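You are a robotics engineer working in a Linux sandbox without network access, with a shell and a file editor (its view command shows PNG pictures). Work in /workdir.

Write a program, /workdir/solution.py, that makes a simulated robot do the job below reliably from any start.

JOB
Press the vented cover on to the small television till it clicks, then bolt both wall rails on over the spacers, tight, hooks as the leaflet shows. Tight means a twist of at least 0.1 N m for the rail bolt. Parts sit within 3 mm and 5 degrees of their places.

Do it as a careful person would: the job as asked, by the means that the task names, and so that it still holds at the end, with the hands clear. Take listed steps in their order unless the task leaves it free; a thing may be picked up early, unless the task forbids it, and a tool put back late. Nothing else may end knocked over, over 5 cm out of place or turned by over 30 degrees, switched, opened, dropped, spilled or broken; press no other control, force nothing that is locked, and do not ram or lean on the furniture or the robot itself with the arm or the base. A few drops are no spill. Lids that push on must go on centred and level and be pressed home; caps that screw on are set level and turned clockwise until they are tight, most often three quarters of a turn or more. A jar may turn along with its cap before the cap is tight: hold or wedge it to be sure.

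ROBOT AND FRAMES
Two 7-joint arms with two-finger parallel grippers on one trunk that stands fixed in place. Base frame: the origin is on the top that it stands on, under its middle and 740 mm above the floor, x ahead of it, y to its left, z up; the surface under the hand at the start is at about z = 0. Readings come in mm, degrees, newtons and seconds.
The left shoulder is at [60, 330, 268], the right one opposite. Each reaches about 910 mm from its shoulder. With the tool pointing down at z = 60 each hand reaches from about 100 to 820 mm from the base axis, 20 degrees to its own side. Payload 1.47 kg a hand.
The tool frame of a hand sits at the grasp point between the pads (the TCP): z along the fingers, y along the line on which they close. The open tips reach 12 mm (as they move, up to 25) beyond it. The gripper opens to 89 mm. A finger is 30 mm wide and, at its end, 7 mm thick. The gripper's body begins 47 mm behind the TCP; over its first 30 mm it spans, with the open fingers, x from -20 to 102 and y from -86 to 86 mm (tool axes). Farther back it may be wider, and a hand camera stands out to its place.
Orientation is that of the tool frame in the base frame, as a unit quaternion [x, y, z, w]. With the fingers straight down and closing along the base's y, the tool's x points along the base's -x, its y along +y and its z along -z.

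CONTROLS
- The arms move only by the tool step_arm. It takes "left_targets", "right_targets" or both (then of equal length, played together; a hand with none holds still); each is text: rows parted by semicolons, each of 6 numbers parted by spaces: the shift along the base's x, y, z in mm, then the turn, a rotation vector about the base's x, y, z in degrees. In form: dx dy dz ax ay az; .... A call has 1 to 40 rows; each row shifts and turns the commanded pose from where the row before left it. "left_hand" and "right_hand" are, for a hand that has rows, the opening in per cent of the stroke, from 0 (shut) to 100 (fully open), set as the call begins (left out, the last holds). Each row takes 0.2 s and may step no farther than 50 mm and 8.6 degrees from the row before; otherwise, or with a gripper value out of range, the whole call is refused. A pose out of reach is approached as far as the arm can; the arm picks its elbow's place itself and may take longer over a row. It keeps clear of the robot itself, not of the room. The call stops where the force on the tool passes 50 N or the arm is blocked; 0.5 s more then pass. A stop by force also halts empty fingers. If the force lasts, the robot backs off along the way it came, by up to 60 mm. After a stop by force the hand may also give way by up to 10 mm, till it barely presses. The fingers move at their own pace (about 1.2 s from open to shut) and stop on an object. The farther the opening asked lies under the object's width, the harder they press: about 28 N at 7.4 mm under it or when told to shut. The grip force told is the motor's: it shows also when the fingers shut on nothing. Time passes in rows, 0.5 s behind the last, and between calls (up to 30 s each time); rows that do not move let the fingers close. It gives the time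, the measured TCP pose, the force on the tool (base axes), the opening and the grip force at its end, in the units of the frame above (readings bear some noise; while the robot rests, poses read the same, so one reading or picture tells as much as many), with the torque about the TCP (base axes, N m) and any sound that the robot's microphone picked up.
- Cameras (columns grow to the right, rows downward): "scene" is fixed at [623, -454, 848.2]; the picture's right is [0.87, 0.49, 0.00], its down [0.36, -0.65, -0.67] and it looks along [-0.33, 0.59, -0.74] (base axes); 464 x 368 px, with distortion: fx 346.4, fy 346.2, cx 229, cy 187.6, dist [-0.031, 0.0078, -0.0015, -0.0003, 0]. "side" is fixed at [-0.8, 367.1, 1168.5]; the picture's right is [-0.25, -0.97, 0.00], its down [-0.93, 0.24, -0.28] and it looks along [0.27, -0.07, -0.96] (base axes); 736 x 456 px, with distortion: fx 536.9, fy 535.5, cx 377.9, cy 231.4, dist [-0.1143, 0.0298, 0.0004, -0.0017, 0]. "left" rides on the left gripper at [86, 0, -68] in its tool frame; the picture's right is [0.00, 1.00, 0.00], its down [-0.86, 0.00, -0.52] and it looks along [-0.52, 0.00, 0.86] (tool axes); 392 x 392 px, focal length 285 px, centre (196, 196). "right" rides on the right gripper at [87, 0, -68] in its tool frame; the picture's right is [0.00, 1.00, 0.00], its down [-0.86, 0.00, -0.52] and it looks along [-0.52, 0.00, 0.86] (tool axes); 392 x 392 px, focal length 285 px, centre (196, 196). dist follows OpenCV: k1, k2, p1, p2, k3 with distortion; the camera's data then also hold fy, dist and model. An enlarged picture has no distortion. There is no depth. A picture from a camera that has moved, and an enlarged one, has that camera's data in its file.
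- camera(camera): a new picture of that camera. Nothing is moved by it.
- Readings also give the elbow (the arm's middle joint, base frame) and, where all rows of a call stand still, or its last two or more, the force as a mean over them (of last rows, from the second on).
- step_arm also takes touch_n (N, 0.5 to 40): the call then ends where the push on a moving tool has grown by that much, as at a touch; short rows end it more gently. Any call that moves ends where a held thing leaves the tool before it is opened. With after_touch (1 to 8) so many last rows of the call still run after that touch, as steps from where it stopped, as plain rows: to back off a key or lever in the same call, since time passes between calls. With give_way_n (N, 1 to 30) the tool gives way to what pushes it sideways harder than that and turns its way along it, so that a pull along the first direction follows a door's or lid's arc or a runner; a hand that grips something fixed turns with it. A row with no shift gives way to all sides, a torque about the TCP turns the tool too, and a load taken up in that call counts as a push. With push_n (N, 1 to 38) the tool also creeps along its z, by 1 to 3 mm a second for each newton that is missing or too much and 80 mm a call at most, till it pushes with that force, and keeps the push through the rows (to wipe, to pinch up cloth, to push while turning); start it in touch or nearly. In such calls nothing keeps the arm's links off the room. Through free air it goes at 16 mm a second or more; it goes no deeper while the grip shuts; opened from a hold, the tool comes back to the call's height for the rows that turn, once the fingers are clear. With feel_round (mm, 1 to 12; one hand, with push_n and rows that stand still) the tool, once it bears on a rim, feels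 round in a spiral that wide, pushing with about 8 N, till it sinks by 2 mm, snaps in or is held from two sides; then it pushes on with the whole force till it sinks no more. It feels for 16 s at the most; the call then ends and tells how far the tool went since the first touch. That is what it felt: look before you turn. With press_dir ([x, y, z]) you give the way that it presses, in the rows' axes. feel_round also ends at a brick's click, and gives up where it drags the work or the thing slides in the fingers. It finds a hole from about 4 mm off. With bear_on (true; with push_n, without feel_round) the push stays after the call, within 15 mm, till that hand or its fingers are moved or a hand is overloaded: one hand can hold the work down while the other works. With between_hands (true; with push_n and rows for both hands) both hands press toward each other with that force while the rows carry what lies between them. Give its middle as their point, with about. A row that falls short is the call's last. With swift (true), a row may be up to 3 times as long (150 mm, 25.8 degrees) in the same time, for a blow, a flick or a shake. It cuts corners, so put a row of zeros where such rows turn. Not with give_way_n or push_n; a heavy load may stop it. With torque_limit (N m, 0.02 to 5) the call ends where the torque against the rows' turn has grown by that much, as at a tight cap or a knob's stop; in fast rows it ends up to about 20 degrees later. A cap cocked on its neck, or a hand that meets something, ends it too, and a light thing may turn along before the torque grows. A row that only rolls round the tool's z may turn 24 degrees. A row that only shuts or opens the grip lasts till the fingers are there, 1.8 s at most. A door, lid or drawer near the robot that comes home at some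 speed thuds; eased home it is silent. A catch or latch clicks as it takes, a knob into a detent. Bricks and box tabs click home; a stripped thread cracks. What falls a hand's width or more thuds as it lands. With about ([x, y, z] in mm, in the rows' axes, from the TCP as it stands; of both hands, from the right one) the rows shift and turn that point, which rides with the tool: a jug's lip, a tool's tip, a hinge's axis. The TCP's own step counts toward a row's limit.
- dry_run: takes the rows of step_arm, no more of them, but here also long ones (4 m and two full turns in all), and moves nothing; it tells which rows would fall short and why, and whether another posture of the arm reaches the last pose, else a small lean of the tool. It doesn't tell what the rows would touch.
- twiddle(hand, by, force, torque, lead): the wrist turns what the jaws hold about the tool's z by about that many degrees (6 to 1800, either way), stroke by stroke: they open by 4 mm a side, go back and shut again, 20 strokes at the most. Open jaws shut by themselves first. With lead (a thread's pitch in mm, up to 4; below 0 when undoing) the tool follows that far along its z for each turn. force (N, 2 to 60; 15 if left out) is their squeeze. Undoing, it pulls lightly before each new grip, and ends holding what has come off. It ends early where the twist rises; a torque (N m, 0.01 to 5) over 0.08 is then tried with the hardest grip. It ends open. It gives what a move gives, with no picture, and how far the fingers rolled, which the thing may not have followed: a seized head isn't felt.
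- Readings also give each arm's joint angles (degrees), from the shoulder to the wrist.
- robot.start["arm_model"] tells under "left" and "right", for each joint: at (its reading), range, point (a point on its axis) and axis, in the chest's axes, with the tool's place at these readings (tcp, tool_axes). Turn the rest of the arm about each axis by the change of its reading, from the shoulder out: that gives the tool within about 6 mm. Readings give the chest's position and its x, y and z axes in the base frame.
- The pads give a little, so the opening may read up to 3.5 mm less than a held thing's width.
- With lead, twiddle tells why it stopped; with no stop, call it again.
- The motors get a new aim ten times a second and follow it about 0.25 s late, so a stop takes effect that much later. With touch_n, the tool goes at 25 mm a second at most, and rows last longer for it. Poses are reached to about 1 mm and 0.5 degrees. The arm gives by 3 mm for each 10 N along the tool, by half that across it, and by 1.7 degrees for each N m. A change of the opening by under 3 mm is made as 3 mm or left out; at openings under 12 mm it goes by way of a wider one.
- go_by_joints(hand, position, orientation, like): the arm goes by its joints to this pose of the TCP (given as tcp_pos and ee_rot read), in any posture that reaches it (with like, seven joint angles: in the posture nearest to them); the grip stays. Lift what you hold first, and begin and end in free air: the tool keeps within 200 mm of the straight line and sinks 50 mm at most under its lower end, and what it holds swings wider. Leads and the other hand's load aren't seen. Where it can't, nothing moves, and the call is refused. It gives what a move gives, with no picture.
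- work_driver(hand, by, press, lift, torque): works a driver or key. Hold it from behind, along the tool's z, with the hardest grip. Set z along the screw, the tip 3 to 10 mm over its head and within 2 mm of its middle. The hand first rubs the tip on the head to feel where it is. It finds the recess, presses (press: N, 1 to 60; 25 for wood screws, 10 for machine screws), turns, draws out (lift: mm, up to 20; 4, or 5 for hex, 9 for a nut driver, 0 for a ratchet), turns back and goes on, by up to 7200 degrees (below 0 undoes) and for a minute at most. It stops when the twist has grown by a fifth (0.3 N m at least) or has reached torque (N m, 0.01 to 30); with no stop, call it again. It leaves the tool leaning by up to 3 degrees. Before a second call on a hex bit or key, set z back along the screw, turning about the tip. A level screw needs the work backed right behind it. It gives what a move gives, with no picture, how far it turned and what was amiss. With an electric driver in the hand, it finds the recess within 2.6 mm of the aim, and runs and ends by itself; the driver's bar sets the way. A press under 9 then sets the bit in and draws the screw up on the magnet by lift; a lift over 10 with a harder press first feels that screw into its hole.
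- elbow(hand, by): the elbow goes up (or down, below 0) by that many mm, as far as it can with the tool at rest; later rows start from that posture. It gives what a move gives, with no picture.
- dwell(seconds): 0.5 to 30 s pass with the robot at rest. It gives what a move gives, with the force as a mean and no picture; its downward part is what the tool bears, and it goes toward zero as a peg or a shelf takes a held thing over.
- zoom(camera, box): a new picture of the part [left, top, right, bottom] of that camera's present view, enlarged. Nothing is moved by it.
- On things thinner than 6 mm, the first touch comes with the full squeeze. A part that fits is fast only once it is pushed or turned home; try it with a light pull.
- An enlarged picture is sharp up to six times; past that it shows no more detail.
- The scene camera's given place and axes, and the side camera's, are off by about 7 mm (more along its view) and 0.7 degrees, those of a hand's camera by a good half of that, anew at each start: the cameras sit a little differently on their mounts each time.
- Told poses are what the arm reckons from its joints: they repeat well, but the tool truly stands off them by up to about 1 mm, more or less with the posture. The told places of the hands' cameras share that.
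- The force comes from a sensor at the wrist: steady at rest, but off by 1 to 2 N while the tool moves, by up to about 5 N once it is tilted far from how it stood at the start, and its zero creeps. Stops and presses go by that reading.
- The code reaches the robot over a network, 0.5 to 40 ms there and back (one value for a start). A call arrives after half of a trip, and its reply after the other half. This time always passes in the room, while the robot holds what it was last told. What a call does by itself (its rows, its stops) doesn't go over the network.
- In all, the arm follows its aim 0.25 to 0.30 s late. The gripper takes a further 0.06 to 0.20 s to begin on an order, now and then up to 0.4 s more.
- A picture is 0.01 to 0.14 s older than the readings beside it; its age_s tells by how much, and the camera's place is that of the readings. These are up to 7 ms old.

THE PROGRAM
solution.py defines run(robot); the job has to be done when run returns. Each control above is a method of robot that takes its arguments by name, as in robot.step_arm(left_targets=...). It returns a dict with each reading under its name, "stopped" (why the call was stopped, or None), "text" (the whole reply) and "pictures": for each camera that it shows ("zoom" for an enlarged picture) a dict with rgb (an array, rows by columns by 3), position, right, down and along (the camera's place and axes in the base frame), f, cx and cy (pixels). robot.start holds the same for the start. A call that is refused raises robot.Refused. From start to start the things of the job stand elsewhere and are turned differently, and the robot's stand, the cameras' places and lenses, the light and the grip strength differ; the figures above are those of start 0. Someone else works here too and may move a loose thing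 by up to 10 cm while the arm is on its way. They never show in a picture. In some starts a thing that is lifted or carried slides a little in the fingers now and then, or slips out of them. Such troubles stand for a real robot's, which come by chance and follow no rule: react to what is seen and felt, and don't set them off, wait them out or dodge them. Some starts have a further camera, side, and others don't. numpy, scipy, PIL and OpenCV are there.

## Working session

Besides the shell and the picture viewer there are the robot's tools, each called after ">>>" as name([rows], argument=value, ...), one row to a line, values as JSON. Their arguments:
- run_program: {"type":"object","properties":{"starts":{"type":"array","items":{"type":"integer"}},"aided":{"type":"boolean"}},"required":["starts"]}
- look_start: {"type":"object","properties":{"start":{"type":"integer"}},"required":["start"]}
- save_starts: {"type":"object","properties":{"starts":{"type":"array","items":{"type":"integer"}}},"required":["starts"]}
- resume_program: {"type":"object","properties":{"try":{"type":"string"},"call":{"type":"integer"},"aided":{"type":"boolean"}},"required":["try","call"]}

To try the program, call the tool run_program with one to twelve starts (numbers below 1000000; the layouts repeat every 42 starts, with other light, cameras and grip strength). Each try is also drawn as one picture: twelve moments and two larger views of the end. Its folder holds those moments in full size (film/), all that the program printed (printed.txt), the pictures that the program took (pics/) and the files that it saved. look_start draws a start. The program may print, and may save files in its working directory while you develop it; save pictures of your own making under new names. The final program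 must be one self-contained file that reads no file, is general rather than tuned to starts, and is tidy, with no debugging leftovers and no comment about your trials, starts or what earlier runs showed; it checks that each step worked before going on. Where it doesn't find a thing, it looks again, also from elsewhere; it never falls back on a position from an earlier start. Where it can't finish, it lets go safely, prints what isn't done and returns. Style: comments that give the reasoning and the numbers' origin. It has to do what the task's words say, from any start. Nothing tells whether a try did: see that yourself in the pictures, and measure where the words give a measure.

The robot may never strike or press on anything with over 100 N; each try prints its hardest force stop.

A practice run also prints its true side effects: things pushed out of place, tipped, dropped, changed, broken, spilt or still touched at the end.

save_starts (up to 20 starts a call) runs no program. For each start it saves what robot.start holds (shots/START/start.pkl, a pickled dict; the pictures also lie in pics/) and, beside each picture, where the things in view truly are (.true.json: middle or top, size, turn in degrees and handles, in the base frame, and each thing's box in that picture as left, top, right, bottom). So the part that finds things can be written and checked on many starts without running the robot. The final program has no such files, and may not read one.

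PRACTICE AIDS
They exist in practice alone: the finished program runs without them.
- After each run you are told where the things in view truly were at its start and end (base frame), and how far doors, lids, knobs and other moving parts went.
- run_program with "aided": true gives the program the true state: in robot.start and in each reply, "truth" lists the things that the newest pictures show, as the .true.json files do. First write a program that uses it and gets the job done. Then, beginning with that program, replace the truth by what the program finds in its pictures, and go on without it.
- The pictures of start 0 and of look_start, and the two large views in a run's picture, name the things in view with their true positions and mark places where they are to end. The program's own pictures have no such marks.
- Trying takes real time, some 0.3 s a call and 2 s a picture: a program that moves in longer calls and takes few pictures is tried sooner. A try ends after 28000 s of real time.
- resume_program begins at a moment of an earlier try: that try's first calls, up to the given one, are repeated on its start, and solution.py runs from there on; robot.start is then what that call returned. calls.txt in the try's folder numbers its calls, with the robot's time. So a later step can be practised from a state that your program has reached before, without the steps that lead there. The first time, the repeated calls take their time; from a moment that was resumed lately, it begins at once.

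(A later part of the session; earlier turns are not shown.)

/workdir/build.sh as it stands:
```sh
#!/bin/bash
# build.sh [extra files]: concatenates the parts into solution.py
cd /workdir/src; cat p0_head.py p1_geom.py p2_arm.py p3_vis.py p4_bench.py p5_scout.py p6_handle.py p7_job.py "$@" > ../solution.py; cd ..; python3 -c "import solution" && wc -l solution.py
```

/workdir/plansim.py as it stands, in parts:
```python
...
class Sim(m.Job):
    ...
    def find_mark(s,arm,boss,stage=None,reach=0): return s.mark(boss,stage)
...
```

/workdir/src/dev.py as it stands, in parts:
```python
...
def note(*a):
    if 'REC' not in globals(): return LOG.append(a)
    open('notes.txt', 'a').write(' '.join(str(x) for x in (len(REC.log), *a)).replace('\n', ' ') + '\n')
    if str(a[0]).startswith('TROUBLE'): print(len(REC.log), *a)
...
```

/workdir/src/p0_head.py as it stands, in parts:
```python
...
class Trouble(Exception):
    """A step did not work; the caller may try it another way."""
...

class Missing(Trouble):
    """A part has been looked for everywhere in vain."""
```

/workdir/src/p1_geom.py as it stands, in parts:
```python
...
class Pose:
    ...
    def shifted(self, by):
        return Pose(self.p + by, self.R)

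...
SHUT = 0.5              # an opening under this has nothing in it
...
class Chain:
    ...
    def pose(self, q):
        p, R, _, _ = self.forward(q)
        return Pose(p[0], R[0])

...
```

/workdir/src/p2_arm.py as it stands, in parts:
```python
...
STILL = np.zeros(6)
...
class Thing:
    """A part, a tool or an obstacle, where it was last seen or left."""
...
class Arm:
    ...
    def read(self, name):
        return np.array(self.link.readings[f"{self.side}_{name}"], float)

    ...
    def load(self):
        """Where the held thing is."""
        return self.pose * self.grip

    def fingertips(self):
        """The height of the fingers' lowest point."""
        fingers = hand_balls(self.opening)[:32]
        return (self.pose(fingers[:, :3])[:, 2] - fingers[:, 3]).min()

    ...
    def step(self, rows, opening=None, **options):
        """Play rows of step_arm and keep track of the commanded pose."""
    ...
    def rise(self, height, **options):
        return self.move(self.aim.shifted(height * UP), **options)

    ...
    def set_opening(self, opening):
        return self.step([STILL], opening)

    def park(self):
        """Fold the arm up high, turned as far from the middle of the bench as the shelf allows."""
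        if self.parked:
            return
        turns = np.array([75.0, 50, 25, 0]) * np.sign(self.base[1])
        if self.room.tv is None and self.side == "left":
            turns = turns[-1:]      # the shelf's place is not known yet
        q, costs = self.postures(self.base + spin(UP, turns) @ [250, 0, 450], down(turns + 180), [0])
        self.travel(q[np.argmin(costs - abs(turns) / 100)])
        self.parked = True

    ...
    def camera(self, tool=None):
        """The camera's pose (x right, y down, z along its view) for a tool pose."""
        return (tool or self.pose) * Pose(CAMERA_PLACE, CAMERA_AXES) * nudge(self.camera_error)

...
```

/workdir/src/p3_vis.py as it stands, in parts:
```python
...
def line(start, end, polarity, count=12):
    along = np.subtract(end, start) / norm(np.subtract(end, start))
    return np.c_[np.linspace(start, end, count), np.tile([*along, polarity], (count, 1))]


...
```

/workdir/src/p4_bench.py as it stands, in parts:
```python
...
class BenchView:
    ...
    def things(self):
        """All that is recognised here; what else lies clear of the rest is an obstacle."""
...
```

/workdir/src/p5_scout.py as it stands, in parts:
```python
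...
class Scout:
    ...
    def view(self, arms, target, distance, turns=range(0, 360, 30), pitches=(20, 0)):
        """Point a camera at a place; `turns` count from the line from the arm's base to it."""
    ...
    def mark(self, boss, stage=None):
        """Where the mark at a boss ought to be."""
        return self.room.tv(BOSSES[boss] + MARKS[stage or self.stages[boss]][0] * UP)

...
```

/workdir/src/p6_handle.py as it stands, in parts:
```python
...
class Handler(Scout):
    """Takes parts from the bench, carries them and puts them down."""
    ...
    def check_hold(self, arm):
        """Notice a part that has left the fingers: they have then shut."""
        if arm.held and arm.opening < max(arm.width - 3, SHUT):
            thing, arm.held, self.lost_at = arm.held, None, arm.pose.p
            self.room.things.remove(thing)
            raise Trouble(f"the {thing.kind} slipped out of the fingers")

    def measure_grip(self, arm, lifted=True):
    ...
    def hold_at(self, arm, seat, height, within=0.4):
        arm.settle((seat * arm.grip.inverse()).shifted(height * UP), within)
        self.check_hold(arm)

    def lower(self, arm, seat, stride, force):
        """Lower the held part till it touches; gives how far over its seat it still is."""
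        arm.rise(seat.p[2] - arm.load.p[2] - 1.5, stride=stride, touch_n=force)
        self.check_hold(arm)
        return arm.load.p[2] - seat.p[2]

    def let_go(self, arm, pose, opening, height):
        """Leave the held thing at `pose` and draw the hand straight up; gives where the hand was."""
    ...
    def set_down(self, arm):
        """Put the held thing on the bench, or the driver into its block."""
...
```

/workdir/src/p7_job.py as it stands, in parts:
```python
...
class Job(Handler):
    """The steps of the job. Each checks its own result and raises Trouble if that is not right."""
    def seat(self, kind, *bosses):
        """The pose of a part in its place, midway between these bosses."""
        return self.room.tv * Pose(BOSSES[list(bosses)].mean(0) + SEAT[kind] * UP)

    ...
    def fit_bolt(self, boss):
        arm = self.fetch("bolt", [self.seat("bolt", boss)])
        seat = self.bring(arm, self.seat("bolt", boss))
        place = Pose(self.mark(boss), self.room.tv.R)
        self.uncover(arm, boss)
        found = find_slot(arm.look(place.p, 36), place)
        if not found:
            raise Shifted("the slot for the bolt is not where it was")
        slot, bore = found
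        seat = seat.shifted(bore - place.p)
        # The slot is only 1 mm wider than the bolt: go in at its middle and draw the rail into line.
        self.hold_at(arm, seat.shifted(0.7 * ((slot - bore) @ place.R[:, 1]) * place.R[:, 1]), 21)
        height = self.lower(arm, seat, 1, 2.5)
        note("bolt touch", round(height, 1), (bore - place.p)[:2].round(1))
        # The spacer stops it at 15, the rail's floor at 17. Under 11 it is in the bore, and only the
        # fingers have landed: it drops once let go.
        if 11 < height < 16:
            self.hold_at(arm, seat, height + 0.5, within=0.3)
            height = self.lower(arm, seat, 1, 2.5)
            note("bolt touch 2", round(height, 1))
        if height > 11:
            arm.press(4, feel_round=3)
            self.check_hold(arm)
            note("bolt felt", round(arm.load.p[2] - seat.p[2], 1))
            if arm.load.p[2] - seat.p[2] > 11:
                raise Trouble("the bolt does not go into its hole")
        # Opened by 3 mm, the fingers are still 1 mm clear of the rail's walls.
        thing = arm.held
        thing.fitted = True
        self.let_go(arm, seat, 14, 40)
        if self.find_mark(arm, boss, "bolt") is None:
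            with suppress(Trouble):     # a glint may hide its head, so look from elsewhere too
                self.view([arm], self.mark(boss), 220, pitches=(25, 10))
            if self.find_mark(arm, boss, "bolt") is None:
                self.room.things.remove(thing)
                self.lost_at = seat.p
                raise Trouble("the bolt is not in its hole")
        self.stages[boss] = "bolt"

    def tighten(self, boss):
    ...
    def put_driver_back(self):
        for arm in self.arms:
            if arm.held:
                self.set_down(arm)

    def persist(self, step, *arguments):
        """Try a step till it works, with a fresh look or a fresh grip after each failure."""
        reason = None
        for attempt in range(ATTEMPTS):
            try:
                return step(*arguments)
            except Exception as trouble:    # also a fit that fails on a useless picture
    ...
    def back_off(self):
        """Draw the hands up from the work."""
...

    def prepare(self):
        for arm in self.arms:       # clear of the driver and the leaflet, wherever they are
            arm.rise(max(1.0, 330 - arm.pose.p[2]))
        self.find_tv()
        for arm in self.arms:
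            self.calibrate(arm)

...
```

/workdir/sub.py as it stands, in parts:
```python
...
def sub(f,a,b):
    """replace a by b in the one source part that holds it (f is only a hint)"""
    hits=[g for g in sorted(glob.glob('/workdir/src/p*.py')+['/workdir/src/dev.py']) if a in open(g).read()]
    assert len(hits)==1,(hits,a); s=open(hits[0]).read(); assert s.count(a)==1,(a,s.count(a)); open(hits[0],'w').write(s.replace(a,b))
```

```bash
cd /workdir; cat src/p4_bench.py; cat log.py summ.py fin.py
```

```text
# ----------------------------------------------------------------------- finding loose things

def hulls(shot, thing):
    """The outline of each solid of a thing as this camera sees it: (own corners, pixels)."""
    for solid in thing.solids():
        pixels = shot.project(thing.pose(solid)).astype(np.float32)
        order = cv2.convexHull(pixels, clockwise=True, returnPoints=False)[:, 0]
        yield solid[order], pixels[order]


def stencil(shot, thing):
    mask = np.zeros(shot.rgb.shape[:2], np.uint8)
    for _, pixels in hulls(shot, thing):
        cv2.fillConvexPoly(mask, np.round(np.clip(pixels, -2000, 3000) * 8).astype(np.int32), 1, shift=3)
    return mask > 0


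def silhouette(shot, thing, spacing):
    """The outline of a thing against the bench, as a light patch."""
    parts = list(hulls(shot, thing))
    edges = []
    for corners, own in parts:
        for start, end in zip(corners, np.roll(corners, -1, 0)):
            inset = (end - start) / (2 * (count := int(norm(end - start) / spacing) + 1))
            for edge in line(start + inset, end - inset * 0.99, 1, count):
                pixel = shot.project(thing.pose(edge[:3])).tolist()
                if all(other is own or cv2.pointPolygonTest(other, pixel, False) < 0 for _, other in parts):
                    edges.append(edge)
    return np.array(edges)


def rail_slots(polarity, z):
    return np.concatenate([oblong(x, half, 3.5, z, polarity, half / 4) for x, half in ((-50, 6), (0, 20), (50, 6))])


def cover_holes(polarity):
    return np.concatenate([circle(8.5, boss + 23 * UP, polarity, 24) for boss in BOSSES])


def centroid(mask):
    return np.argwhere(mask).mean(0)[::-1]


def overlap(mask, other):
    return (mask & other).sum() / (mask | other).sum()


def lying(kind, yaw):
    """The pose of a toppled spacer or bolt at the origin, its top end toward `yaw`."""
    tilt, height = {"spacer": (90.0, 8.0), "bolt": (83.5, 3.0)}[kind]   # a bolt rests on head and tip
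    return level(0, 0, height, yaw) * nudge([0, 0, 0, 0, tilt, 0])


class BenchView:
    """A picture of the bench, in which parts are told from the wood by their colour.

    Wood has log(red / blue) of about 0.6, in shadow too; black, white and steel parts lie some
    0.4 under that whatever the camera's colour cast. `strange` is 0 on wood and 1 on such parts.
    """

    def __init__(self, shot, room):
        self.shot, self.room = shot, room
        self.logs = np.log(cv2.GaussianBlur(shot.rgb, (0, 0), 1.0) + 6)
        warmth = self.logs[..., 0] - self.logs[..., 2]
        self.ground = shot.on_plane(np.moveaxis(np.indices(warmth.shape)[::-1], 0, -1), 0)
        bench = room.on_bench(self.ground)
        usual = np.clip(np.percentile(warmth[bench], 85), 0.4, 0.9) if bench.any() else 0.6
        wood = (bench & (abs(warmth - usual) < 0.25)).astype(np.float32)
        # The varnish pales where a lamp is mirrored in it, so compare with the wood close by.
        window = (len(warmth) // 5,) * 2
        nearby = (cv2.blur(warmth * wood, window) + 0.02 * (usual - 0.05)) / (cv2.blur(wood, window) + 0.02)
        self.strange = np.clip((nearby - warmth) / 0.38, 0, 1).astype(np.float32)
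        yellow = 2 * self.logs[..., 1] - self.logs[..., 0] - self.logs[..., 2]
        self.yellow = (yellow - np.median(yellow[wood > 0] if wood.any() else 0)) * (self.strange < 0.5)

    def is_gone(self, thing):
        """True where bare wood shows in the place of a thing."""
        if thing.kind not in ("cover", "spacer", "rail", "bolt", "other") or not self.shot.shows(thing.middle(), 12):
            return False
        mask = stencil(self.shot, thing)
        return mask.any() and self.strange[mask].mean() < 0.25

    def refine(self, thing, reach):
        """Fit a thing's outline, leaving it on the bench; gives the pose and how well it agrees."""
        shot = self.shot.showing(100 + 60 * self.strange)
        frame = level(*thing.middle()[:2])
        own = frame.inverse() * thing.pose
        outline = silhouette(shot, thing, 1.5 if thing.small else 5)
        if thing.kind == "rail":    # wood shows through the slots
            outline = np.r_[outline, rail_slots(-1, 1.5)]
        turn = 12 if thing.toppled else 0 if thing.small else 5
        grain = 1.2 if thing.small else 3
        pose, agreement = fit(shot, moved(outline, own), frame, [reach, reach, 0, 0, 0, turn], grain)
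        return pose * own, agreement

    def rectangles(self, image, length, width, least, turns):
        """Places where a rectangle is higher in `image` than a band round it, the best first."""
        cell = 3.0
        middle = self.shot.on_plane([len(image) / 2] * 2, 12)
        half = cell * int(min(520, 0.9 * norm(middle - self.shot.camera.p)) / cell)
        view, places = self.shot.plan(level(*middle), half, cell, image.astype(np.float32))
        known = np.isfinite(view)
        steps = np.arange(-42, 43) * cell
        best, best_yaw = np.zeros(view.shape), np.zeros(view.shape)
        for yaw in np.arange(0, turns, 3):
            c, s = np.cos(np.radians(yaw)), np.sin(np.radians(yaw))
            out = np.maximum(abs(steps[:, None] * c + steps * s) - length / 2,
                             abs(steps * c - steps[:, None] * s) - width / 2)
            score = (mean_over(np.where(known, view, 0), out < -2)
                     - mean_over(np.where(known, view, 0.5 * least), (out > 3) & (out < 12)))
            best_yaw[score > best], best = yaw, np.maximum(best, score)
        best *= self.room.on_bench(places) & (prism_gaps(places, self.room.furniture()) > 0)
        while best.max() > least:
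            at = np.unravel_index(best.argmax(), best.shape)
            yield level(*places[at][:2], 0, best_yaw[at])
            u, v, _ = np.moveaxis(level(*places[at], best_yaw[at]).inverse()(places), -1, 0)
            best[(abs(u) < length) & (abs(v) < width)] = 0

    def lightness(self, pose, place, half):
        """The log brightness over a small level square on a thing; NaN where it is out of sight.

        Wood counts as black, so that the bench beyond a part is not taken for a label or a hook.
        """
        view, _ = self.shot.plan(pose * Pose(place), half, 1.0, self.logs[..., 1] * (self.strange > 0.35))
        return view + (np.nan if self.shot.is_behind_finger(pose(place)) else 0)

    def covers(self):
        """The cover; of its four possible turns the right one has the white bar code at x = -63."""
        for pose in self.rectangles(self.strange, 165, 165, 0.55, 90):
            turns = [pose * level(0, 0, 0, yaw) for yaw in (0, 90, 180, 270)]
            # A sheen makes a whole patch light, a label only its lightest part.
            patches = [self.lightness(turn, [-56, 0, 23], 15) for turn in turns]
            labels = np.percentile(patches, 96, axis=(1, 2)) - 0.4 * np.percentile(patches, 60, axis=(1, 2))
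            if np.isfinite(labels).all() and labels.max() > np.sort(labels)[-2] + 0.15:
                pose, agreement = self.refine(Thing("cover", turns[labels.argmax()]), 14)
                if agreement > 0.55:
                    yield Thing("cover", pose)

    def hook(self, pose):
        """1 where a rail's steel hook shows at the end of its x, -1 where it is missing, else 0.

        A glint on the black floor can be as light, but has no sharp edge; a light thing beyond
        the rail's end has one, but is wider.
        """
        view = self.lightness(pose, [90, 0, 26], 24)
        along, across = view[:, 16:33].mean(1), view[20:29].mean(0)
        top, edge = along[20:29].mean(), (along[13:22] - along[8:17]).max()
        floor = np.fmin(*(self.lightness(pose, [x, 0, 2], 5).mean() for x in (-32, 32)))
        return int(top > floor + 0.5 and edge > 0.4 and top > across[[2, -3]].max() + 0.3) - int(top < floor + 0.25)

    def rails(self):
        for pose in self.rectangles(self.strange, 200, 36, 0.55, 180):
            fits = [self.refine(Thing("rail", pose * level(0, 0, 0, yaw)), 21) for yaw in (0, 180)]
            votes = self.hook(fits[0][0]) - self.hook(fits[1][0])
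            pose, agreement = fits[votes < 0]
            if votes and agreement > 0.7:
                yield Thing("rail", pose, votes=abs(votes))

    def bolt_blocks(self):
        """The bolts' wooden block: yellower than the bench, with four dark holes 34 mm apart."""
        def holes(radius):
            return np.array([circle(radius, [x, 0, 18], -1, 16) for x in (-51, -17, 17, 51)])

        for pose in self.rectangles(self.yellow, 136, 32, 0.03, 180):
            pose, _ = fit(self.shot, holes(3).reshape(-1, 7), pose, [10, 9, 0, 0, 0, 4], 1.5)
            pit, rim = (self.shot.sample(self.shot.project(pose(holes(radius)[..., :3])), self.logs[..., 0])
                        for radius in (0.5, 6))
            if (rim.min(1) > pit.mean(1) + 0.25).all():
                yield Thing("bolt block", pose)

    def drivers(self):
        """The electric driver, by the white cross on its blue top, and the block it stands in."""
        blueness = np.minimum(self.logs[..., 2] - self.logs[..., 0], (self.logs[..., 2] - self.logs[..., 1]) / 0.6)
        for least in (0.55, 0.35, 0.2):     # a lamp mirrored in the top pales it
            blue = blueness > least
            marks, _ = ndimage.label(ndimage.binary_fill_holes(blue) & ~blue)
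            for mark in np.flatnonzero(np.bincount(marks.ravel())[1:] > 20) + 1:
                points = self.shot.on_plane(np.argwhere(marks == mark)[:, ::-1], DRIVER_TOP)
                middle = points.mean(0)
                arms = (points - middle) @ [1, 1j, 0]
                fourfold = (arms**4).sum() / (abs(arms) ** 4).sum()
                ring = self.shot.project(middle + circle(14, 0, 0)[None, :, :3])
                # Black things look blue in a cold light, and their grain has all sorts of shapes,
                # so the cross has also to be lighter than its ring by more than any grain.
                red = self.shot.rgb[..., 0]
                if (4 < abs(arms).max() < 11 and abs(fourfold) > 0.3 and self.room.on_bench(middle)
                        and self.shot.sample(ring, blue.astype(np.float32)).mean() > 0.95
                        and red[marks == mark].mean() > 1.2 * self.shot.sample(ring, red).mean() + 15):
                    # The block's long side faces the one who works here.
                    yaw = wrap(np.degrees(np.angle(fourfold)) / 4, 90) + 90
                    return [Thing("driver", level(*middle[:2], DRIVER_TOP - 220, yaw))]
        return []

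    def patches(self, strange):
        """The patches of a mask that lie on the open bench: (mask, middle, area in square mm)."""
        labels, _ = ndimage.label(strange)
        rim = np.r_[labels[0], labels[-1], labels[:, 0], labels[:, -1]]
        for label in np.setdiff1d(np.flatnonzero(np.bincount(labels.ravel()) > 25), np.r_[0, rim]):
            mask = ndimage.binary_fill_holes(labels == label)
            middle = self.shot.on_plane(centroid(mask), 12)
            if self.room.on_bench(middle, 5) and prism_gaps(middle, self.room.furniture()) > 0:
                yield mask, middle, mask.sum() * self.shot.pixel_size(middle) ** 2

    def bore(self, thing):
        """From -1 to 1: how clearly a spacer's dark bore shows where it should; 0 if seen edge-on."""
        eye = thing.pose.inverse()(self.shot.camera.p) - 7 * UP
        if thing.kind != "spacer" or abs(eye[2]) < 0.3 * norm(eye):
            return 0.0
        rings = thing.pose([circle(radius, 14 * UP * (eye[2] > 0), 0)[:, :3] for radius in (1.5, 5.6)])
        hole, face = self.shot.sample(self.shot.project(rings), self.logs[..., 1]).mean(1)
        return np.clip(np.nan_to_num((face - hole) / 0.1 - 1), -1, 1)

    def identify(self, mask, hidden=None):
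        """The spacer or bolt whose silhouette covers a patch best, and how well.

        What is partly `hidden` is taken to stand: too little of it shows to tell otherwise.
        """
        guesses = [Thing(kind, level(0, 0)) for kind in ("spacer", "bolt")]
        if hidden is None:
            hidden = np.False_
            guesses += [Thing("spacer", lying("spacer", yaw)) for yaw in range(0, 180, 10)]
            guesses += [Thing("bolt", lying("bolt", yaw)) for yaw in range(0, 360, 10)]
        aim, scores = centroid(mask), []
        for guess in guesses:
            z = guess.middle()[2]
            place = self.shot.on_plane(aim, z)
            guess.pose = guess.pose.shifted(place - guess.middle())
            guess.pose = guess.pose.shifted(place - self.shot.on_plane(centroid(stencil(self.shot, guess)), z))
            # Things stand until they are upset, and a spacer's outline is much alike either way.
            scores.append(overlap(stencil(self.shot, guess) & ~hidden, mask)
                          + 0.03 * (not guess.toppled) + 0.05 * self.bore(guess))
        return guesses[np.argmax(scores)], max(scores)

    def huddled(self):
        """Spacers and bolts that touch something large, which is what a 40 mm disc fits into."""
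        strange, size = self.strange > 0.5, self.shot.pixel_size(self.ground)
        core = ndimage.distance_transform_edt(strange) * size > 20
        large = core.any() & (ndimage.distance_transform_edt(~core) * size < 20.5)
        for thing in self.room.things:
            if thing.kind in ("rail", "cover"):
                large |= ndimage.binary_dilation(stencil(self.shot, thing), iterations=2)
        beside = ndimage.binary_dilation(large, iterations=3)
        for mask, middle, area in self.patches(ndimage.binary_opening(strange & ~large, iterations=2)):
            if 60 < area < 520 and beside[mask].any() and not self.shot.is_behind_finger(middle):
                thing, _ = self.identify(mask, large)
                thing.pose, agreement = self.refine(thing, 5)
                # The corner of a box passes one of these two tests at most.
                if agreement > 0.62 and overlap(stencil(self.shot, thing) & ~large, mask) > 0.78:
                    yield thing

    def things(self):
        """All that is recognised here; what else lies clear of the rest is an obstacle."""
        found = [*self.covers(), *self.rails(), *self.bolt_blocks(), *self.drivers()]
        taken = np.zeros(self.strange.shape, bool)
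        for thing in found + [t for t in self.room.things if t.kind in ("driver", "tool block")]:
            taken |= stencil(self.shot, thing)
        for mask, _, area in self.patches(self.strange > 0.5):
            if taken[mask].mean() > 0.2 or area < 60:
                continue
            thing, score = self.identify(mask) if area < 520 else (None, 0)
            if score < 0.72:
                points = self.shot.on_plane(np.argwhere(mask)[:, ::-1], 12)[:, :2]
                (x, y), (length, width), yaw = cv2.minAreaRect(points.astype(np.float32))
                if max(length, width) > 260 or min(length, width) > 60:
                    continue
                thing = Thing("other", level(x, y, 0, yaw), [(0, 0, length / 2, width / 2, 0, 0, 32)])
            found.append(thing)
        return found + [thing for thing in self.huddled() if not taken[stencil(self.shot, thing)].all()]


def edges_on_set(shot, thing):
    """The outline by which a part shows against the set's dark grey back."""
    eye = thing.pose.inverse()(shot.camera.p)
    if thing.kind == "cover":       # its holes, its label and its rim
        return np.r_[pierced(cover_holes(-1), eye, 2), oblong(-54.5, 16, 28, 23, 1, 2), oblong(0, 80, 85, 23, 0, 6)]
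    outline = silhouette(shot, thing, 5 if thing.kind == "rail" else 1.5)
    if thing.kind == "rail":        # black, but at some angles it shines
        outline[:, 6] = 0
        return np.r_[outline, pierced(rail_slots(0, 2), eye, 2), oblong(90, 10, 15, 26, 1, 1.5)]
    if thing.kind == "spacer" and abs(eye[2]) > 0.5 * norm(eye):
        return np.r_[outline, circle(3.2, 14 * UP * (eye[2] > 0), -1, 16)]
    return outline


def refine_on_set(shots, thing, spans, grain, axis=UP):
    """Fit a part to such edges, turning it about its middle; the z of `spans` lies along `axis`."""
    heading = spin(UP, bearing(thing.pose.R[:, 1]) - 90)
    frame = Pose(thing.middle(), Rotation.align_vectors([axis], [UP])[0].as_matrix() @ heading)
    own = frame.inverse() * thing.pose
    # A round part has no roll to tell, and one that stands no turn at all.
    free = [1, 1, 1, 0, thing.toppled, thing.toppled] if thing.small else 1
    views = [(shot, moved(edges_on_set(shot, thing), own)) for shot in shots]
    pose, agreement = fit_views(views, frame, np.multiply(spans, free), grain)
    return replace(thing, pose=pose * own), agreement


def blanked(shot, things):
    """The picture without these things."""
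    rgb = shot.rgb.copy()
    for thing in things:
        rgb[ndimage.binary_dilation(stencil(shot, thing), iterations=2)] = np.nan
    return replace(shot, rgb=rgb)


def find_fallen(shots, kind, place):
    """A part within 120 mm of a place, at any height and slant, or None.

    The first picture is from straight above, where height and slant make little difference, and
    gives the place and turn. The others then give the rest.
    """
    starts = [Thing(kind, Pose(place), on_set=True)]
    if starts[0].small:
        starts.append(Thing(kind, lying(kind, 0).shifted(place), on_set=True))
    grain, tried = 1.6 if starts[0].small else 5.0, []
    for _ in range(3):
        above, matches = blanked(shots[0], tried), []
        for thing in starts:
            thing, _ = refine_on_set([above], thing, [120, 120, 0, 0, 0, 180], grain)
            tried.append(thing)
            for _ in range(2):
                thing, _ = refine_on_set(shots, thing, [0, 0, 45, 30, 30, 0], grain, above.camera.p - thing.middle())
                thing, _ = refine_on_set(shots, thing, [2 * grain, 2 * grain, 2 * grain, 5, 5, 5], grain)
            matches.append(refine_on_set(shots, thing, [1, 1, 1, 2, 2, 2], grain / 2))
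            note("fallen", kind, round(matches[-1][1], 2), matches[-1][0].middle().round(1), round(bearing(matches[-1][0].pose.R[:, 1])), round(matches[-1][0].pose.tilt))
        thing, agreement = max(matches, key=lambda match: match[1])
        if agreement > 0.7:
            return thing
    return None


import sys,numpy as np
from rec import load
st,log=load(sys.argv[1]); a,b=int(sys.argv[2]),int(sys.argv[3])
for i,(n,kw,r) in enumerate(log,1):
    if not a<=i<=b: continue
    if isinstance(r,str): print(i,n,{k:np.round(v,1).tolist() if isinstance(v,list) else v for k,v in kw.items()},'REFUSED',r); continue
    if n=='zoom':
        if len(sys.argv)>4: print(i,'zoom',kw['box'])
        continue
    if n=='dry_run': print(i,'dry',r['text'][:150]); continue
    side=kw.get('hand') or ('left' if 'left_targets' in kw else 'right')
    o={k:v for k,v in kw.items() if not k.endswith('targets') and k not in('hand','position','orientation','like','press_dir')}
    t=kw.get(side+'_targets'); tot=np.array([x.split() for x in t.split(';')],float).sum(0).round(1)[:3].tolist() if t else ''
    ex=[l for l in r['text'].split('\n') if not l.startswith(('left','right','chest','time','head pan'))]
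    print(i,n[:4],side[0],tot,*[f'{k}={v if not isinstance(v,float) else round(v,1)}' for k,v in o.items()],'t',round(r['time']),'p',np.round(r[side+'_tcp_pos'],1).tolist(),'F',np.round(r[side+'_ft_force'],1).tolist(),'o',r[side+'_opening'],*[e[:110] for e in ex])
"""summ.py runs/021*: compact account of unusual events in the notes"""
import sys,re,numpy as np
def nums(s): return [float(x) for x in re.findall(r'-?\d+\.?\d*(?:e-?\d+)?',s)]
for d in sys.argv[1:]:
    out=[]
    try: L=open(d+'/notes.txt').read().splitlines()
    except FileNotFoundError: continue
    for l in L:
        n,t=l.split(' ',1); t=t.strip(); v=nums(t)
        if t.startswith('TROUBLE'): out.append(f'{n}!{t[8:]}')
        elif t.startswith('in hand'):
            if v[0]==1 and (abs(v[3])>2 or abs(v[4])>3 or v[5]<0.5) or v[0]==0 and (abs(v[1])>1.6 or v[5]<0.5): out.append(f'{n} {t[3:]}')
        elif t.startswith('peek'):
            if len(v)>=3 and (max(map(abs,v[:2]))>1.9 or abs(v[2])>2.5 or len(v)>4 and abs(v[3]-v[4])>2.5): out.append(f'{n} {t}')
        elif 'felt' in t or 'touch 2' in t or t.startswith(('again',)): out.append(f'{n} {t}')
        elif t.startswith('rail error'):
            if len(v)<3 or abs(v[0])>1.2 or abs(v[1])+abs(v[2])*.87>1.0: out.append(f'{n} {t}')
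        elif t.startswith('drive'):
            if v[1]<2.5 or max(map(abs,v[2:4]))>1.8 or 'click' not in t: out.append(f'{n} {t[:110]}')
        elif t.startswith('mark'):
            if 'None' in t or max(map(abs,v[1:]))>1.8: out.append(f'{n} {t}')
        elif t.startswith('cover ') and 'touch' not in t and ('False' in t): out.append(f'{n} {t}')
        elif t.startswith('cal') and (v[1]>0.35 or v[0]<22): out.append(f'{n} {t[:70]}')
        elif t.startswith('home') and abs(v[0])>4: out.append(f'{n} {t[:12]}')
    print(d[5:],'calls',L[-1].split()[0],'|',' | '.join(re.sub(r'\s+',' ',o) for o in out))
"""fin.py runs/036*: last true height of each bolt as seen by the driver hand"""
import sys,ast
for d in sys.argv[1:]:
    last={}
    for l in open(d+'/notes.txt'):
        w=l.split(' ',2)
        if w[1]=='bolts':
            for b in ast.literal_eval(w[2]):
                if b[2]>40: last[(round(b[0]/50),round((b[1]-10)/50))]=b[2]
    z=sorted(last.values())
    if z!=[62]*4: print(d[5:],last)
```

```bash
cd /workdir; for x in "025_start129 228" "030_start192 221" "031_start196 211" "032_start212 207" "032_start212 348" "037_start279 243" "038_start288 256" "025_start132 74" "030_start188 299"; do set -- $x; echo "== $1"; python3 log.py runs/$1 $(($2-3)) $(($2+2)) | cut -c1-210; grep -A1 "^$2 TROUBLE" runs/$1/notes.txt | tail -1 | grep -o "('all rail', [^)]*)" | tr '\n' ' '; echo; done
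```

```text
== 025_start129
225 step r [0.1, -0.2, 0.0] t 292 p [316.0, -483.9, 66.4] F [0.3, 0.2, -0.1] o 42.4
226 step r [0.0, 0.0, -40.0] touch_n=7 t 295 p [316.3, -484.4, 26.1] F [0.0, 0.0, 0.1] o 42.4
227 step r [0.0, 0.0, 0.0] right_hand=0.0 t 296 p [316.3, -484.4, 26.2] F [-1.4, 0.9, 4.2] o 34.0
228 step r [0.0, 0.0, 140.0] t 297 p [315.2, -483.6, 123.5] F [-0.2, 0.0, -0.3] o 0.0 stopped in row 4 (right hand): the held thing left the tool; the commanded pose is now the measured one
229 step r [0.0, 0.0, 8.0] t 299 p [315.2, -483.5, 131.3] F [0.5, 0.1, -0.1] o 0.0
230 step r [0.0, 0.0, 11.5] t 300 p [314.8, -483.0, 143.2] F [0.3, -0.2, -0.1] o 0.0
('all rail', [316.0, -486.0, 13.0], -87.0, 0) ('all rail', [357.0, -546.0, 13.0], 86.0, 0) 
== 030_start192
218 step l [0.2, 0.3, -0.2] t 270 p [295.5, -205.9, 66.5] F [0.0, -0.2, -0.1] o 42.4
219 step l [0.0, 0.0, -40.0] touch_n=7 t 272 p [295.6, -205.5, 25.7] F [0.0, -0.1, 0.0] o 42.4
220 step l [0.0, 0.0, 0.0] left_hand=0.0 t 274 p [295.6, -205.4, 25.8] F [-0.6, 0.5, 0.8] o 34.1
221 step l [0.0, 0.0, 140.0] t 276 p [295.6, -205.0, 144.1] F [-0.2, 0.1, -0.5] o 0.0 stopped in row 5 (left hand): the held thing left the tool; the commanded pose is now the measured one
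222 go_b l  t 278 p [263.1, -86.3, 437.5] F [-0.6, 0.4, 0.5] o 0.0
223 step l [0.0, 0.0, 0.0] left_hand=100.0 t 280 p [263.4, -86.3, 437.0] F [-0.2, 0.1, 0.8] o 88.9
('all rail', [300.0, 209.0, 82.0], -90.0, 0) ('all rail', [277.0, -202.0, 13.0], 88.0, 0) 
== 031_start196
208 step l [0.2, 0.1, -0.0] t 236 p [266.5, -257.9, 68.2] F [-0.2, 0.1, -0.5] o 42.0
209 step l [-6.9, -0.2, -39.4] touch_n=7 t 238 p [259.1, -257.5, 28.6] F [-0.1, 0.1, -0.4] o 42.0
210 step l [0.0, 0.0, 0.0] left_hand=0.0 t 239 p [259.1, -257.7, 29.0] F [-0.2, -0.4, 0.1] o 34.0
211 step l [24.3, 0.8, 137.9] t 241 p [283.0, -256.3, 166.2] F [0.1, 0.0, -0.6] o 0.0 heard: thud stopped in row 6 (left hand): the held thing left the tool; the commanded pose is now the measured one
212 go_b l  t 244 p [531.5, 347.6, 344.1] F [-0.1, 0.0, -0.2] o 0.0
213 go_b l  t 246 p [124.5, 571.9, 450.0] F [0.1, -0.2, -0.3] o 0.0
('all rail', [96.0, -19.0, 13.0], -178.0, 0) ('all rail', [272.0, -255.0, 13.0], 88.0, 0) 
== 032_start212
204 step l [0.3, -0.0, -0.1] t 234 p [313.4, -86.8, 66.6] F [-0.8, 0.4, 0.3] o 42.3
205 step l [0.0, 0.0, -40.0] touch_n=7 t 236 p [313.9, -87.1, 25.6] F [-0.7, 0.5, 0.5] o 42.3
206 step l [0.0, 0.0, 0.0] left_hand=0.0 t 238 p [313.8, -87.0, 25.7] F [-1.1, 1.7, 3.4] o 34.0
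207 step l [0.0, 0.0, 140.0] t 239 p [313.8, -86.8, 124.3] F [-0.6, 0.3, -0.3] o 0.0 stopped in row 4 (left hand): the held thing left the tool; the commanded pose is now the measured one
208 step l [0.0, 0.0, 8.0] t 241 p [313.8, -86.8, 132.7] F [-0.6, 0.4, 0.0] o 0.0
209 step l [0.0, 0.0, 10.7] t 242 p [313.8, -86.9, 143.0] F [-0.8, 0.2, -0.2] o 0.0
('all rail', [315.0, -89.0, 13.0], -87.0, 0) ('all rail', [327.0, -164.0, 13.0], 90.0, 0) 
== 032_start212
345 step r [0.0, 0.0, 0.0] right_hand=0.0 t 405 p [327.5, -163.7, 26.7] F [0.0, 0.2, 0.3] o 34.0
346 step r [0.0, 0.0, 140.0] t 407 p [326.9, -163.9, 166.2] F [-0.5, 0.3, -1.5] o 34.0
348 go_b r  t 409 p [346.5, -122.0, 178.7] F [0.3, -0.2, 0.1] o 0.0 heard: thud stopped (right hand): the held thing left the tool; the commanded pose is now the measured one
349 go_b r  t 411 p [198.7, -2.4, 425.8] F [-0.4, 0.0, 0.1] o 0.0
350 step r [0.0, 0.0, 0.0] right_hand=100.0 t 413 p [198.7, -2.3, 425.4] F [0.1, 0.2, 0.3] o 88.7
('all rail', [350.0, 259.0, 82.0], -90.0, 0) ('all rail', [344.0, -129.0, 13.0], 68.0, 0) 
== 037_start279
240 step r [-0.1, 0.1, 0.0] t 301 p [353.7, -429.2, 66.4] F [0.1, 0.1, 0.7] o 42.4
241 step r [0.0, 0.0, -40.0] touch_n=7 t 303 p [353.6, -429.0, 26.3] F [0.5, 0.1, 0.8] o 42.4
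242 step r [0.0, 0.0, 0.0] right_hand=0.0 t 304 p [353.6, -428.9, 26.4] F [0.4, 0.6, 1.3] o 34.0
243 step r [0.0, 0.0, 140.0] t 306 p [353.6, -429.1, 131.7] F [0.3, 0.1, 0.5] o 0.0 stopped in row 4 (right hand): the held thing left the tool; the commanded pose is now the measured one
244 step r [0.0, 0.0, 8.0] t 308 p [353.7, -429.4, 139.9] F [0.3, 0.0, 0.5] o 0.0
245 step r [0.0, 0.0, 2.6] t 308 p [353.7, -429.1, 141.8] F [0.4, 0.0, 0.6] o 0.0
('all rail', [349.0, 161.0, 82.0], -90.0, 0) ('all rail', [353.0, -429.0, 13.0], 114.0, 0) 
== 038_start288
253 step r [0.2, -0.0, -0.1] t 304 p [314.9, -487.4, 66.7] F [-0.3, 0.0, 0.0] o 42.3
254 step r [0.0, 0.0, -40.0] touch_n=7 t 306 p [315.6, -487.1, 26.1] F [-0.1, -0.1, 0.1] o 42.3
255 step r [0.0, 0.0, 0.0] right_hand=0.0 t 308 p [315.6, -487.1, 26.2] F [-0.4, -0.3, 0.2] o 33.9
256 step r [0.0, 0.0, 140.0] t 309 p [315.7, -487.5, 138.3] F [-0.7, 0.6, 0.4] o 0.0 stopped in row 5 (right hand): the held thing left the tool; the commanded pose is now the measured one
257 go_b r  t 311 p [344.8, -694.4, 425.9] F [-0.7, -0.8, 0.1] o 0.0
258 step r [0.0, 0.0, 0.0] right_hand=100.0 t 313 p [345.9, -694.0, 425.6] F [-0.2, -0.1, 0.1] o 88.8
('all rail', [312.0, -485.0, 13.0], -85.0, 0) ('all rail', [351.0, -140.0, 82.0], -90.0, 0) 
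== 025_start132
71 step l [0.1, 0.2, -0.1] t 95 p [272.2, 550.6, 89.6] F [-0.2, -0.2, 0.4] o 54.0
72 step l [0.0, 0.0, -40.0] touch_n=7 t 97 p [272.3, 550.0, 49.0] F [-0.4, -0.4, 0.5] o 54.0
73 step l [0.0, 0.0, 0.0] left_hand=0.0 t 98 p [272.4, 550.0, 49.1] F [0.1, -0.2, 0.4] o 36.0
74 step l [0.0, 0.0, 150.0] t 100 p [271.9, 550.2, 160.8] F [-0.3, -0.1, -0.2] o 0.0 stopped in row 4 (left hand): the held thing left the tool; the commanded pose is now the measured one
75 go_b l  t 102 p [358.2, 602.8, 426.1] F [-0.4, 0.1, 0.1] o 0.0
76 step l [0.0, 0.0, 0.0] left_hand=100.0 t 104 p [358.3, 602.8, 426.0] F [-0.2, 0.0, 0.3] o 88.9
('all rail', [302.0, -189.0, 13.0], -92.0, 0) ('all rail', [432.0, -412.0, 13.0], -71.0, 0) 
== 030_start188
296 step r [0.0, 10.3, -28.2] touch_n=7 t 329 p [178.3, -468.2, 47.1] F [-0.4, -0.2, -0.1] o 23.6
297 step r [0.0, 0.0, 0.0] right_hand=0.0 t 330 p [178.3, -468.2, 47.1] F [-0.3, -0.2, -0.3] o 10.8
299 step r [0.0, -27.4, 75.2] t 332 p [178.8, -495.9, 122.2] F [-0.3, -0.2, -0.2] o 3.7
300 step r [0.0, 0.0, 8.0] t 332 p [178.9, -495.9, 122.1] F [-0.2, -0.1, -0.3] o 0.0 stopped in row 1 (right hand): the held thing left the tool; the commanded pose is now the measured one
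301 step r [0.0, 0.0, 12.8] t 333 p [178.5, -496.0, 135.6] F [-0.3, -0.2, -0.4] o 0.0
('all rail', [350.0, -40.0, 82.0], -90.0, 0) ('all rail', [351.0, 60.0, 82.0], -90.0, 0) 
```

```bash
cd /workdir; cat > solution.py <<'E'
def run(robot):
    print("\n".join(l for l in robot.start["text"].splitlines() if not l.startswith(("right", "chest"))))
    r = robot.camera(camera="left")
    r = robot.camera(camera="scene")
    for t in r.get("truth", []):
        if "wall" in t.get("name", ""): print(t)
E
```

```text
(no output)
```

>>> resume_program(try="039_start301", call=387, aided=true)

```text
start 301: the program ran to its end; ended at 458 s after 2 calls; force stops 0; side effects: wt rail0 is still touched; picture: runs/041_start301/film.png
truly, at the start (base frame, mm): rail spacer middle [307.0, 701.0, 7.0], turned -52.0 degrees; rail spacer middle [390.0, 476.0, 7.0], turned -38.0 degrees; rail spacer middle [400.0, 595.0, 7.0], turned -77.0 degrees; rail spacer middle [458.0, 568.0, 7.0], turned -77.0 degrees; short wall rail middle [306.0, -89.0, 13.0], turned -91.0 degrees; short wall rail middle [332.0, -154.0, 13.0], turned 98.0 degrees; vented cover middle [177.0, 546.0, 19.0], turned 83.0 degrees; rail bolt middle [57.0, -49.0, 13.0], turned -158.0 degrees; rail bolt middle [527.0, -238.0, 13.0], turned -45.0 degrees; rail bolt middle [163.0, -106.0, 13.0], turned -130.0 degrees; rail bolt middle [322.0, -304.0, 13.0], turned -133.0 degrees; electric cross screwdriver middle [522.0, -131.0, 159.0], turned -60.0 degrees; way bar (green end pushed in: it drives in; red: o middle [518.0, -134.0, 108.0], slid to 5.0 (shut -5.0, open 5.0); electric cross screwdriver shaft middle [523.0, -131.0, 55.0], turned to 0.0 degrees (shut 0.0, open 360.0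); tool block middle [523.0, -131.0, 35.0], turned -60.0 degrees; leaflet middle [631.0, 210.0, 133.0], turned -90.0 degrees
truly, at the end (base frame, mm): rail spacer middle [300.0, 160.0, 62.0], turned -136.0 degrees; rail spacer middle [401.0, 259.0, 62.0], turned -53.0 degrees; rail spacer middle [300.0, 261.0, 62.0], turned -62.0 degrees; rail spacer middle [400.0, 160.0, 62.0], turned 153.0 degrees; short wall rail middle [410.0, 499.0, 12.0], turned 120.0 degrees; short wall rail middle [332.0, -155.0, 13.0], turned 102.0 degrees; vented cover middle [350.0, 210.0, 56.0], turned -90.0 degrees; rail bolt middle [57.0, -49.0, 13.0], turned -158.0 degrees; rail bolt middle [527.0, -238.0, 13.0], turned -45.0 degrees; rail bolt middle [163.0, -106.0, 13.0], turned -130.0 degrees; rail bolt middle [322.0, -304.0, 13.0], turned -133.0 degrees; cross screwdriver middle [566.0, 552.0, 15.0], turned -94.0 degrees; small television middle [357.0, 210.0, 33.0], turned -90.0 degrees; leaflet middle [631.0, 210.0, 133.0], turned -90.0 degrees
truly, parts that move: way bar (green end pushed in: it drives in; red: o slides from -5 (shut) to 5 (open) mm: 5 at the start, 5 to 5 on the way, 5 at the end; electric cross screwdriver shaft turns from 0 (shut) to 360 (open) degrees: 0 at the start, 0 to 0 on the way, 0 at the end
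time: 458.3
left_tcp_pos: [422.5, 506.1, 26.7]
left_ee_rot: [0.963, 0.26, -0.072, 0.019]
left_ft_force: [6.9, 7.8, 30.3]
left_wrist_torque: [0.04, -0.17, -0.06]
left_opening: 33.6
left_finger_force: 27.4
left_joint angles: [-25.9, 14.6, -0.2, 135.1, 1.1, 38.8, 3.2]
left_elbow: [172.1, 385.0, 538.1]
left joints allow a turn about the tool's z of: [220.0, -210.0]
{'name': 'short wall rail', 'centre': [410.0, 499.0, 12.0], 'size': [34.0, 200.0, 26.0], 'yaw': 120.0, 'tilt': 179, 'foot_top_z': [-3.0, 26.0]}
{'name': 'short wall rail', 'centre': [332.0, -155.0, 13.0], 'size': [34.0, 200.0, 26.0], 'yaw': 102.0, 'tilt': 0, 'foot_top_z': [0.0, 26.0]}
```

```bash
cd /workdir; cp final_1010.py solution.py; ls runs/041*/pics
```

```text
431_left.json
431_left.png
432_scene.json
432_scene.png
```

```bash
cd /workdir; cp -r src src_bak_1030; cat sub.py; cat > /tmp/e.py <<'E'
from sub import sub
sub('', '''class Missing(Trouble):
''', '''class Slipped(Trouble):
    """A part has left the fingers."""


class Missing(Trouble):
''')
sub('', '''        """Notice a part that has left the fingers: they have then shut."""
        if arm.held and arm.opening < max(arm.width - 3, SHUT):
            thing, arm.held, self.lost_at = arm.held, None, arm.pose.p
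            self.room.things.remove(thing)
            raise Trouble(f"the {thing.kind} slipped out of the fingers")
''', '''        """Notice a part that has left the fingers: they have then shut, unless they caught an edge of it."""
        if arm.held and arm.opening < max(arm.width - 3, SHUT):
            thing, arm.held, self.lost_at = arm.held, None, arm.pose.p
            self.room.things.remove(thing)
            arm.step([STILL] * 2)       # time for them to come to rest
            if arm.opening > SHUT and arm.read("finger_force") > 10:
                arm.put_down()
            raise Slipped(f"the {thing.kind} slipped out of the fingers")
''')
sub('', '''    def park(self):
''', '''    def put_down(self):
        """Lower whatever is in the fingers straight down till it touches, and let go of it there."""
        self.rise(2 - self.fingertips(), stride=2, touch_n=3)
        self.held = None
        self.set_opening(self.opening + 8)
        self.rise(40, stride=10)
        self.aim = self.pose

    def park(self):
''')
sub('', '''        for arm in self.arms:
            lowest = arm.load.p[2] if arm.held else arm.fingertips()
            if lowest < 110:
                arm.rise(8, stride=2)
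                arm.rise(110 - lowest, stride=15)
                arm.aim = arm.pose
            self.check_hold(arm)
''', '''        for arm in self.arms:
            with suppress(Slipped):
                self.check_hold(arm)
            lowest = arm.load.p[2] if arm.held else arm.fingertips()
            if lowest < 110:
                arm.rise(8, stride=2)
                arm.rise(110 - lowest, stride=15)
                arm.aim = arm.pose
                self.check_hold(arm)
''')
sub('', '''        for arm in self.arms:
            if arm.held:
                with suppress(Exception):
                    self.set_down(arm)
            with suppress(Trouble):
                arm.park()
''', '''        self.clear_hands()
''')
sub('', '''    def prepare(self):
''', '''    def clear_hands(self):
        """Leave what is still held where it is safe, and fold the arms away."""
        for arm in self.arms:
            with suppress(Exception):
                if arm.held:
                    self.set_down(arm)
            with suppress(Trouble):
                if arm.held and arm.held.kind != "driver":      # let go on its tip, that would topple
                    arm.put_down()
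                arm.park()

    def prepare(self):
''')
sub('', '''        seat = seat.shifted(bore - place.p)
        # The slot is only 1 mm wider than the bolt: go in at its middle and draw the rail into line.
        self.hold_at(arm, seat.shifted(0.7 * ((slot - bore) @ place.R[:, 1]) * place.R[:, 1]), 21)
        height = self.lower(arm, seat, 1, 2.5)
        note("bolt touch", round(height, 1), (bore - place.p)[:2].round(1))
''', '''        seat, thing = seat.shifted(bore - place.p), arm.held
        try:
            self.insert_bolt(arm, seat, ((slot - bore) @ place.R[:, 1]) * place.R[:, 1])
        except Slipped:     # from here it may well have dropped into its hole
            self.back_off()
        else:
            self.let_go(arm, seat, 14, 40)      # opened by 3 mm, the fingers are 1 mm clear of the rail's walls
            self.room.things.remove(thing)
        if self.find_mark(arm, boss, "bolt") is None:
            with suppress(Trouble):     # a glint may hide its head, so look from elsewhere too
                self.view([arm], self.mark(boss), 220, pitches=(25, 10))
            if self.find_mark(arm, boss, "bolt") is None:
                self.lost_at = seat.p
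                raise Trouble("the bolt is not in its hole")
        self.room.things.append(Thing("bolt", seat, fitted=True))
        self.stages[boss] = "bolt"

    def insert_bolt(self, arm, seat, slot_offset):
        # The slot is only 1 mm wider than the bolt: go in at its middle and draw the rail into line.
        self.hold_at(arm, seat.shifted(0.7 * slot_offset), 21)
        height = self.lower(arm, seat, 1, 2.5)
        note("bolt touch", round(height, 1))
''')
sub('', '''        # Opened by 3 mm, the fingers are still 1 mm clear of the rail's walls.
        thing = arm.held
        thing.fitted = True
        self.let_go(arm, seat, 14, 40)
        if self.find_mark(arm, boss, "bolt") is None:
            with suppress(Trouble):     # a glint may hide its head, so look from elsewhere too
                self.view([arm], self.mark(boss), 220, pitches=(25, 10))
            if self.find_mark(arm, boss, "bolt") is None:
                self.room.things.remove(thing)
                self.lost_at = seat.p
                raise Trouble("the bolt is not in its hole")
        self.stages[boss] = "bolt"
''', '')
E
PYTHONPATH=/workdir python3 /tmp/e.py; sed -n '/def fit_bolt/,/def tighten/p' src/p7_job.py; cat src/x_fall.py src/x_drop.py
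```

```text
import glob
def sub(f,a,b):
    """replace a by b in the one source part that holds it (f is only a hint)"""
    hits=[g for g in sorted(glob.glob('/workdir/src/p*.py')+['/workdir/src/dev.py']) if a in open(g).read()]
    assert len(hits)==1,(hits,a); s=open(hits[0]).read(); assert s.count(a)==1,(a,s.count(a)); open(hits[0],'w').write(s.replace(a,b))
    def fit_bolt(self, boss):
        arm = self.fetch("bolt", [self.seat("bolt", boss)])
        seat = self.bring(arm, self.seat("bolt", boss))
        place = Pose(self.mark(boss), self.room.tv.R)
        self.uncover(arm, boss)
        found = find_slot(arm.look(place.p, 36), place)
        if not found:
            raise Shifted("the slot for the bolt is not where it was")
        slot, bore = found
        seat, thing = seat.shifted(bore - place.p), arm.held
        try:
            self.insert_bolt(arm, seat, ((slot - bore) @ place.R[:, 1]) * place.R[:, 1])
        except Slipped:     # from here it may well have dropped into its hole
            self.back_off()
        else:
            self.let_go(arm, seat, 14, 40)      # opened by 3 mm, the fingers are 1 mm clear of the rail's walls
            self.room.things.remove(thing)
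        if self.find_mark(arm, boss, "bolt") is None:
            with suppress(Trouble):     # a glint may hide its head, so look from elsewhere too
                self.view([arm], self.mark(boss), 220, pitches=(25, 10))
            if self.find_mark(arm, boss, "bolt") is None:
                self.lost_at = seat.p
                raise Trouble("the bolt is not in its hole")
        self.room.things.append(Thing("bolt", seat, fitted=True))
        self.stages[boss] = "bolt"

    def insert_bolt(self, arm, seat, slot_offset):
        # The slot is only 1 mm wider than the bolt: go in at its middle and draw the rail into line.
        self.hold_at(arm, seat.shifted(0.7 * slot_offset), 21)
        height = self.lower(arm, seat, 1, 2.5)
        note("bolt touch", round(height, 1))
        # The spacer stops it at 15, the rail's floor at 17. Under 11 it is in the bore, and only the
        # fingers have landed: it drops once let go.
        if 11 < height < 16:
            self.hold_at(arm, seat, height + 0.5, within=0.3)
            height = self.lower(arm, seat, 1, 2.5)
            note("bolt touch 2", round(height, 1))
        if height > 11:
            arm.press(4, feel_round=3)
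            self.check_hold(arm)
            note("bolt felt", round(arm.load.p[2] - seat.p[2], 1))
            if arm.load.p[2] - seat.p[2] > 11:
                raise Trouble("the bolt does not go into its hole")

    def tighten(self, boss):
# ===== development only: let go of a part over the set once in some steps, to practise the recovery
import random
FALLS = ('fit_cover', 'fit_rail', 'fit_spacer', 'fit_bolt')
_persist, _take = Job.persist, Handler.take
def persist(self, step, *a):
    name = step.__name__
    self.drop = name in FALLS and (name in ('fit_cover', 'fit_rail') or a[0] in (0, 2))
    return _persist(self, step, *a)
def take(self, grasp):
    _take(self, grasp)
    kind, arm = grasp.thing.kind, grasp.arm
    if self.drop and arm.held and not grasp.thing.toppled:
        self.drop = False
        tv = self.room.tv; side = np.sign(tv.inverse()(arm.home.p)[1])
        for _ in range(30):
            goal = tv([random.uniform(-130, 130), side * random.uniform(60, 240), 0])
            goal[2] = max(arm.pose.p[2], 135)
            q, ok = arm.chain.solve(goal[None], (spin(UP, random.uniform(-30, 30)) @ arm.pose.R)[None], arm.q, 60)
            if ok[0] and arm.gaps(q)[0] > 15: break
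        else: return
        self.go(arm, q[0])
        note('DROP', kind, tv.inverse()(arm.load.p).round())
        arm.step([np.r_[0, -side * 12, 0, 0, 0, 0]] * 3, arm.width + 8); arm.set_opening(0)
        self.check_hold(arm)
Job.persist, Handler.take = persist, take
ATTEMPTS = 6
# ===== development only: let go of a part once in each step, to practise the recovery
import random
DROPS = {'spacer': (8, 60), 'bolt': (8, 60)}
_persist, _take = Job.persist, Handler.take
def persist(self, step, *a):
    self.drop = True
    return _persist(self, step, *a)
def take(self, grasp):
    was_toppled = grasp.thing.toppled
    _take(self, grasp)
    kind, arm = grasp.thing.kind, grasp.arm
    if self.drop and kind in DROPS and not was_toppled:
        self.drop = False
        h = random.uniform(*DROPS[kind])
        arm.rise(h - arm.load.p[2] + arm.home.p[2])
        note('DROP', kind, round(h), arm.load.p.round())
        arm.step([STILL] + [np.r_[0, 0, 30, 0, 0, 0]] * 2, arm.width + 8); arm.set_opening(0)
        self.check_hold(arm)
Job.persist, Handler.take = persist, take
```

```bash
cd /workdir; cat > src/x_late.py <<'E'
# ===== development only: let a part go for a moment right over its seat, to practise the recovery
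import random
_persist, _lower = Job.persist, Handler.lower
def persist(self, step, *a):
    name = step.__name__
    self.drop = name == 'fit_cover' or name == 'fit_rail' or name in ('fit_spacer', 'fit_bolt') and a[0] in (1, 2)
    return _persist(self, step, *a)
def lower(self, arm, seat, stride, force):
    if self.drop and arm.held and seat.p[2] > 30:
        self.drop = False
        arm.rise(-random.uniform(0, 4))
        note('DROP', arm.held.kind, round(arm.load.p[2] - seat.p[2], 1))
        arm.step([STILL], arm.width + 4)
        arm.rise(seat.p[2] - arm.load.p[2] - 1.5, stride=stride, touch_n=force, opening=0)
        note('after', arm.opening, round(arm.load.p[2] - seat.p[2], 1))
        self.check_hold(arm)
        return arm.load.p[2] - seat.p[2]
    return _lower(self, arm, seat, stride, force)
Job.persist, Handler.lower = persist, lower
E
./build.sh dev.py x_late.py
```

```text
2262 solution.py
```

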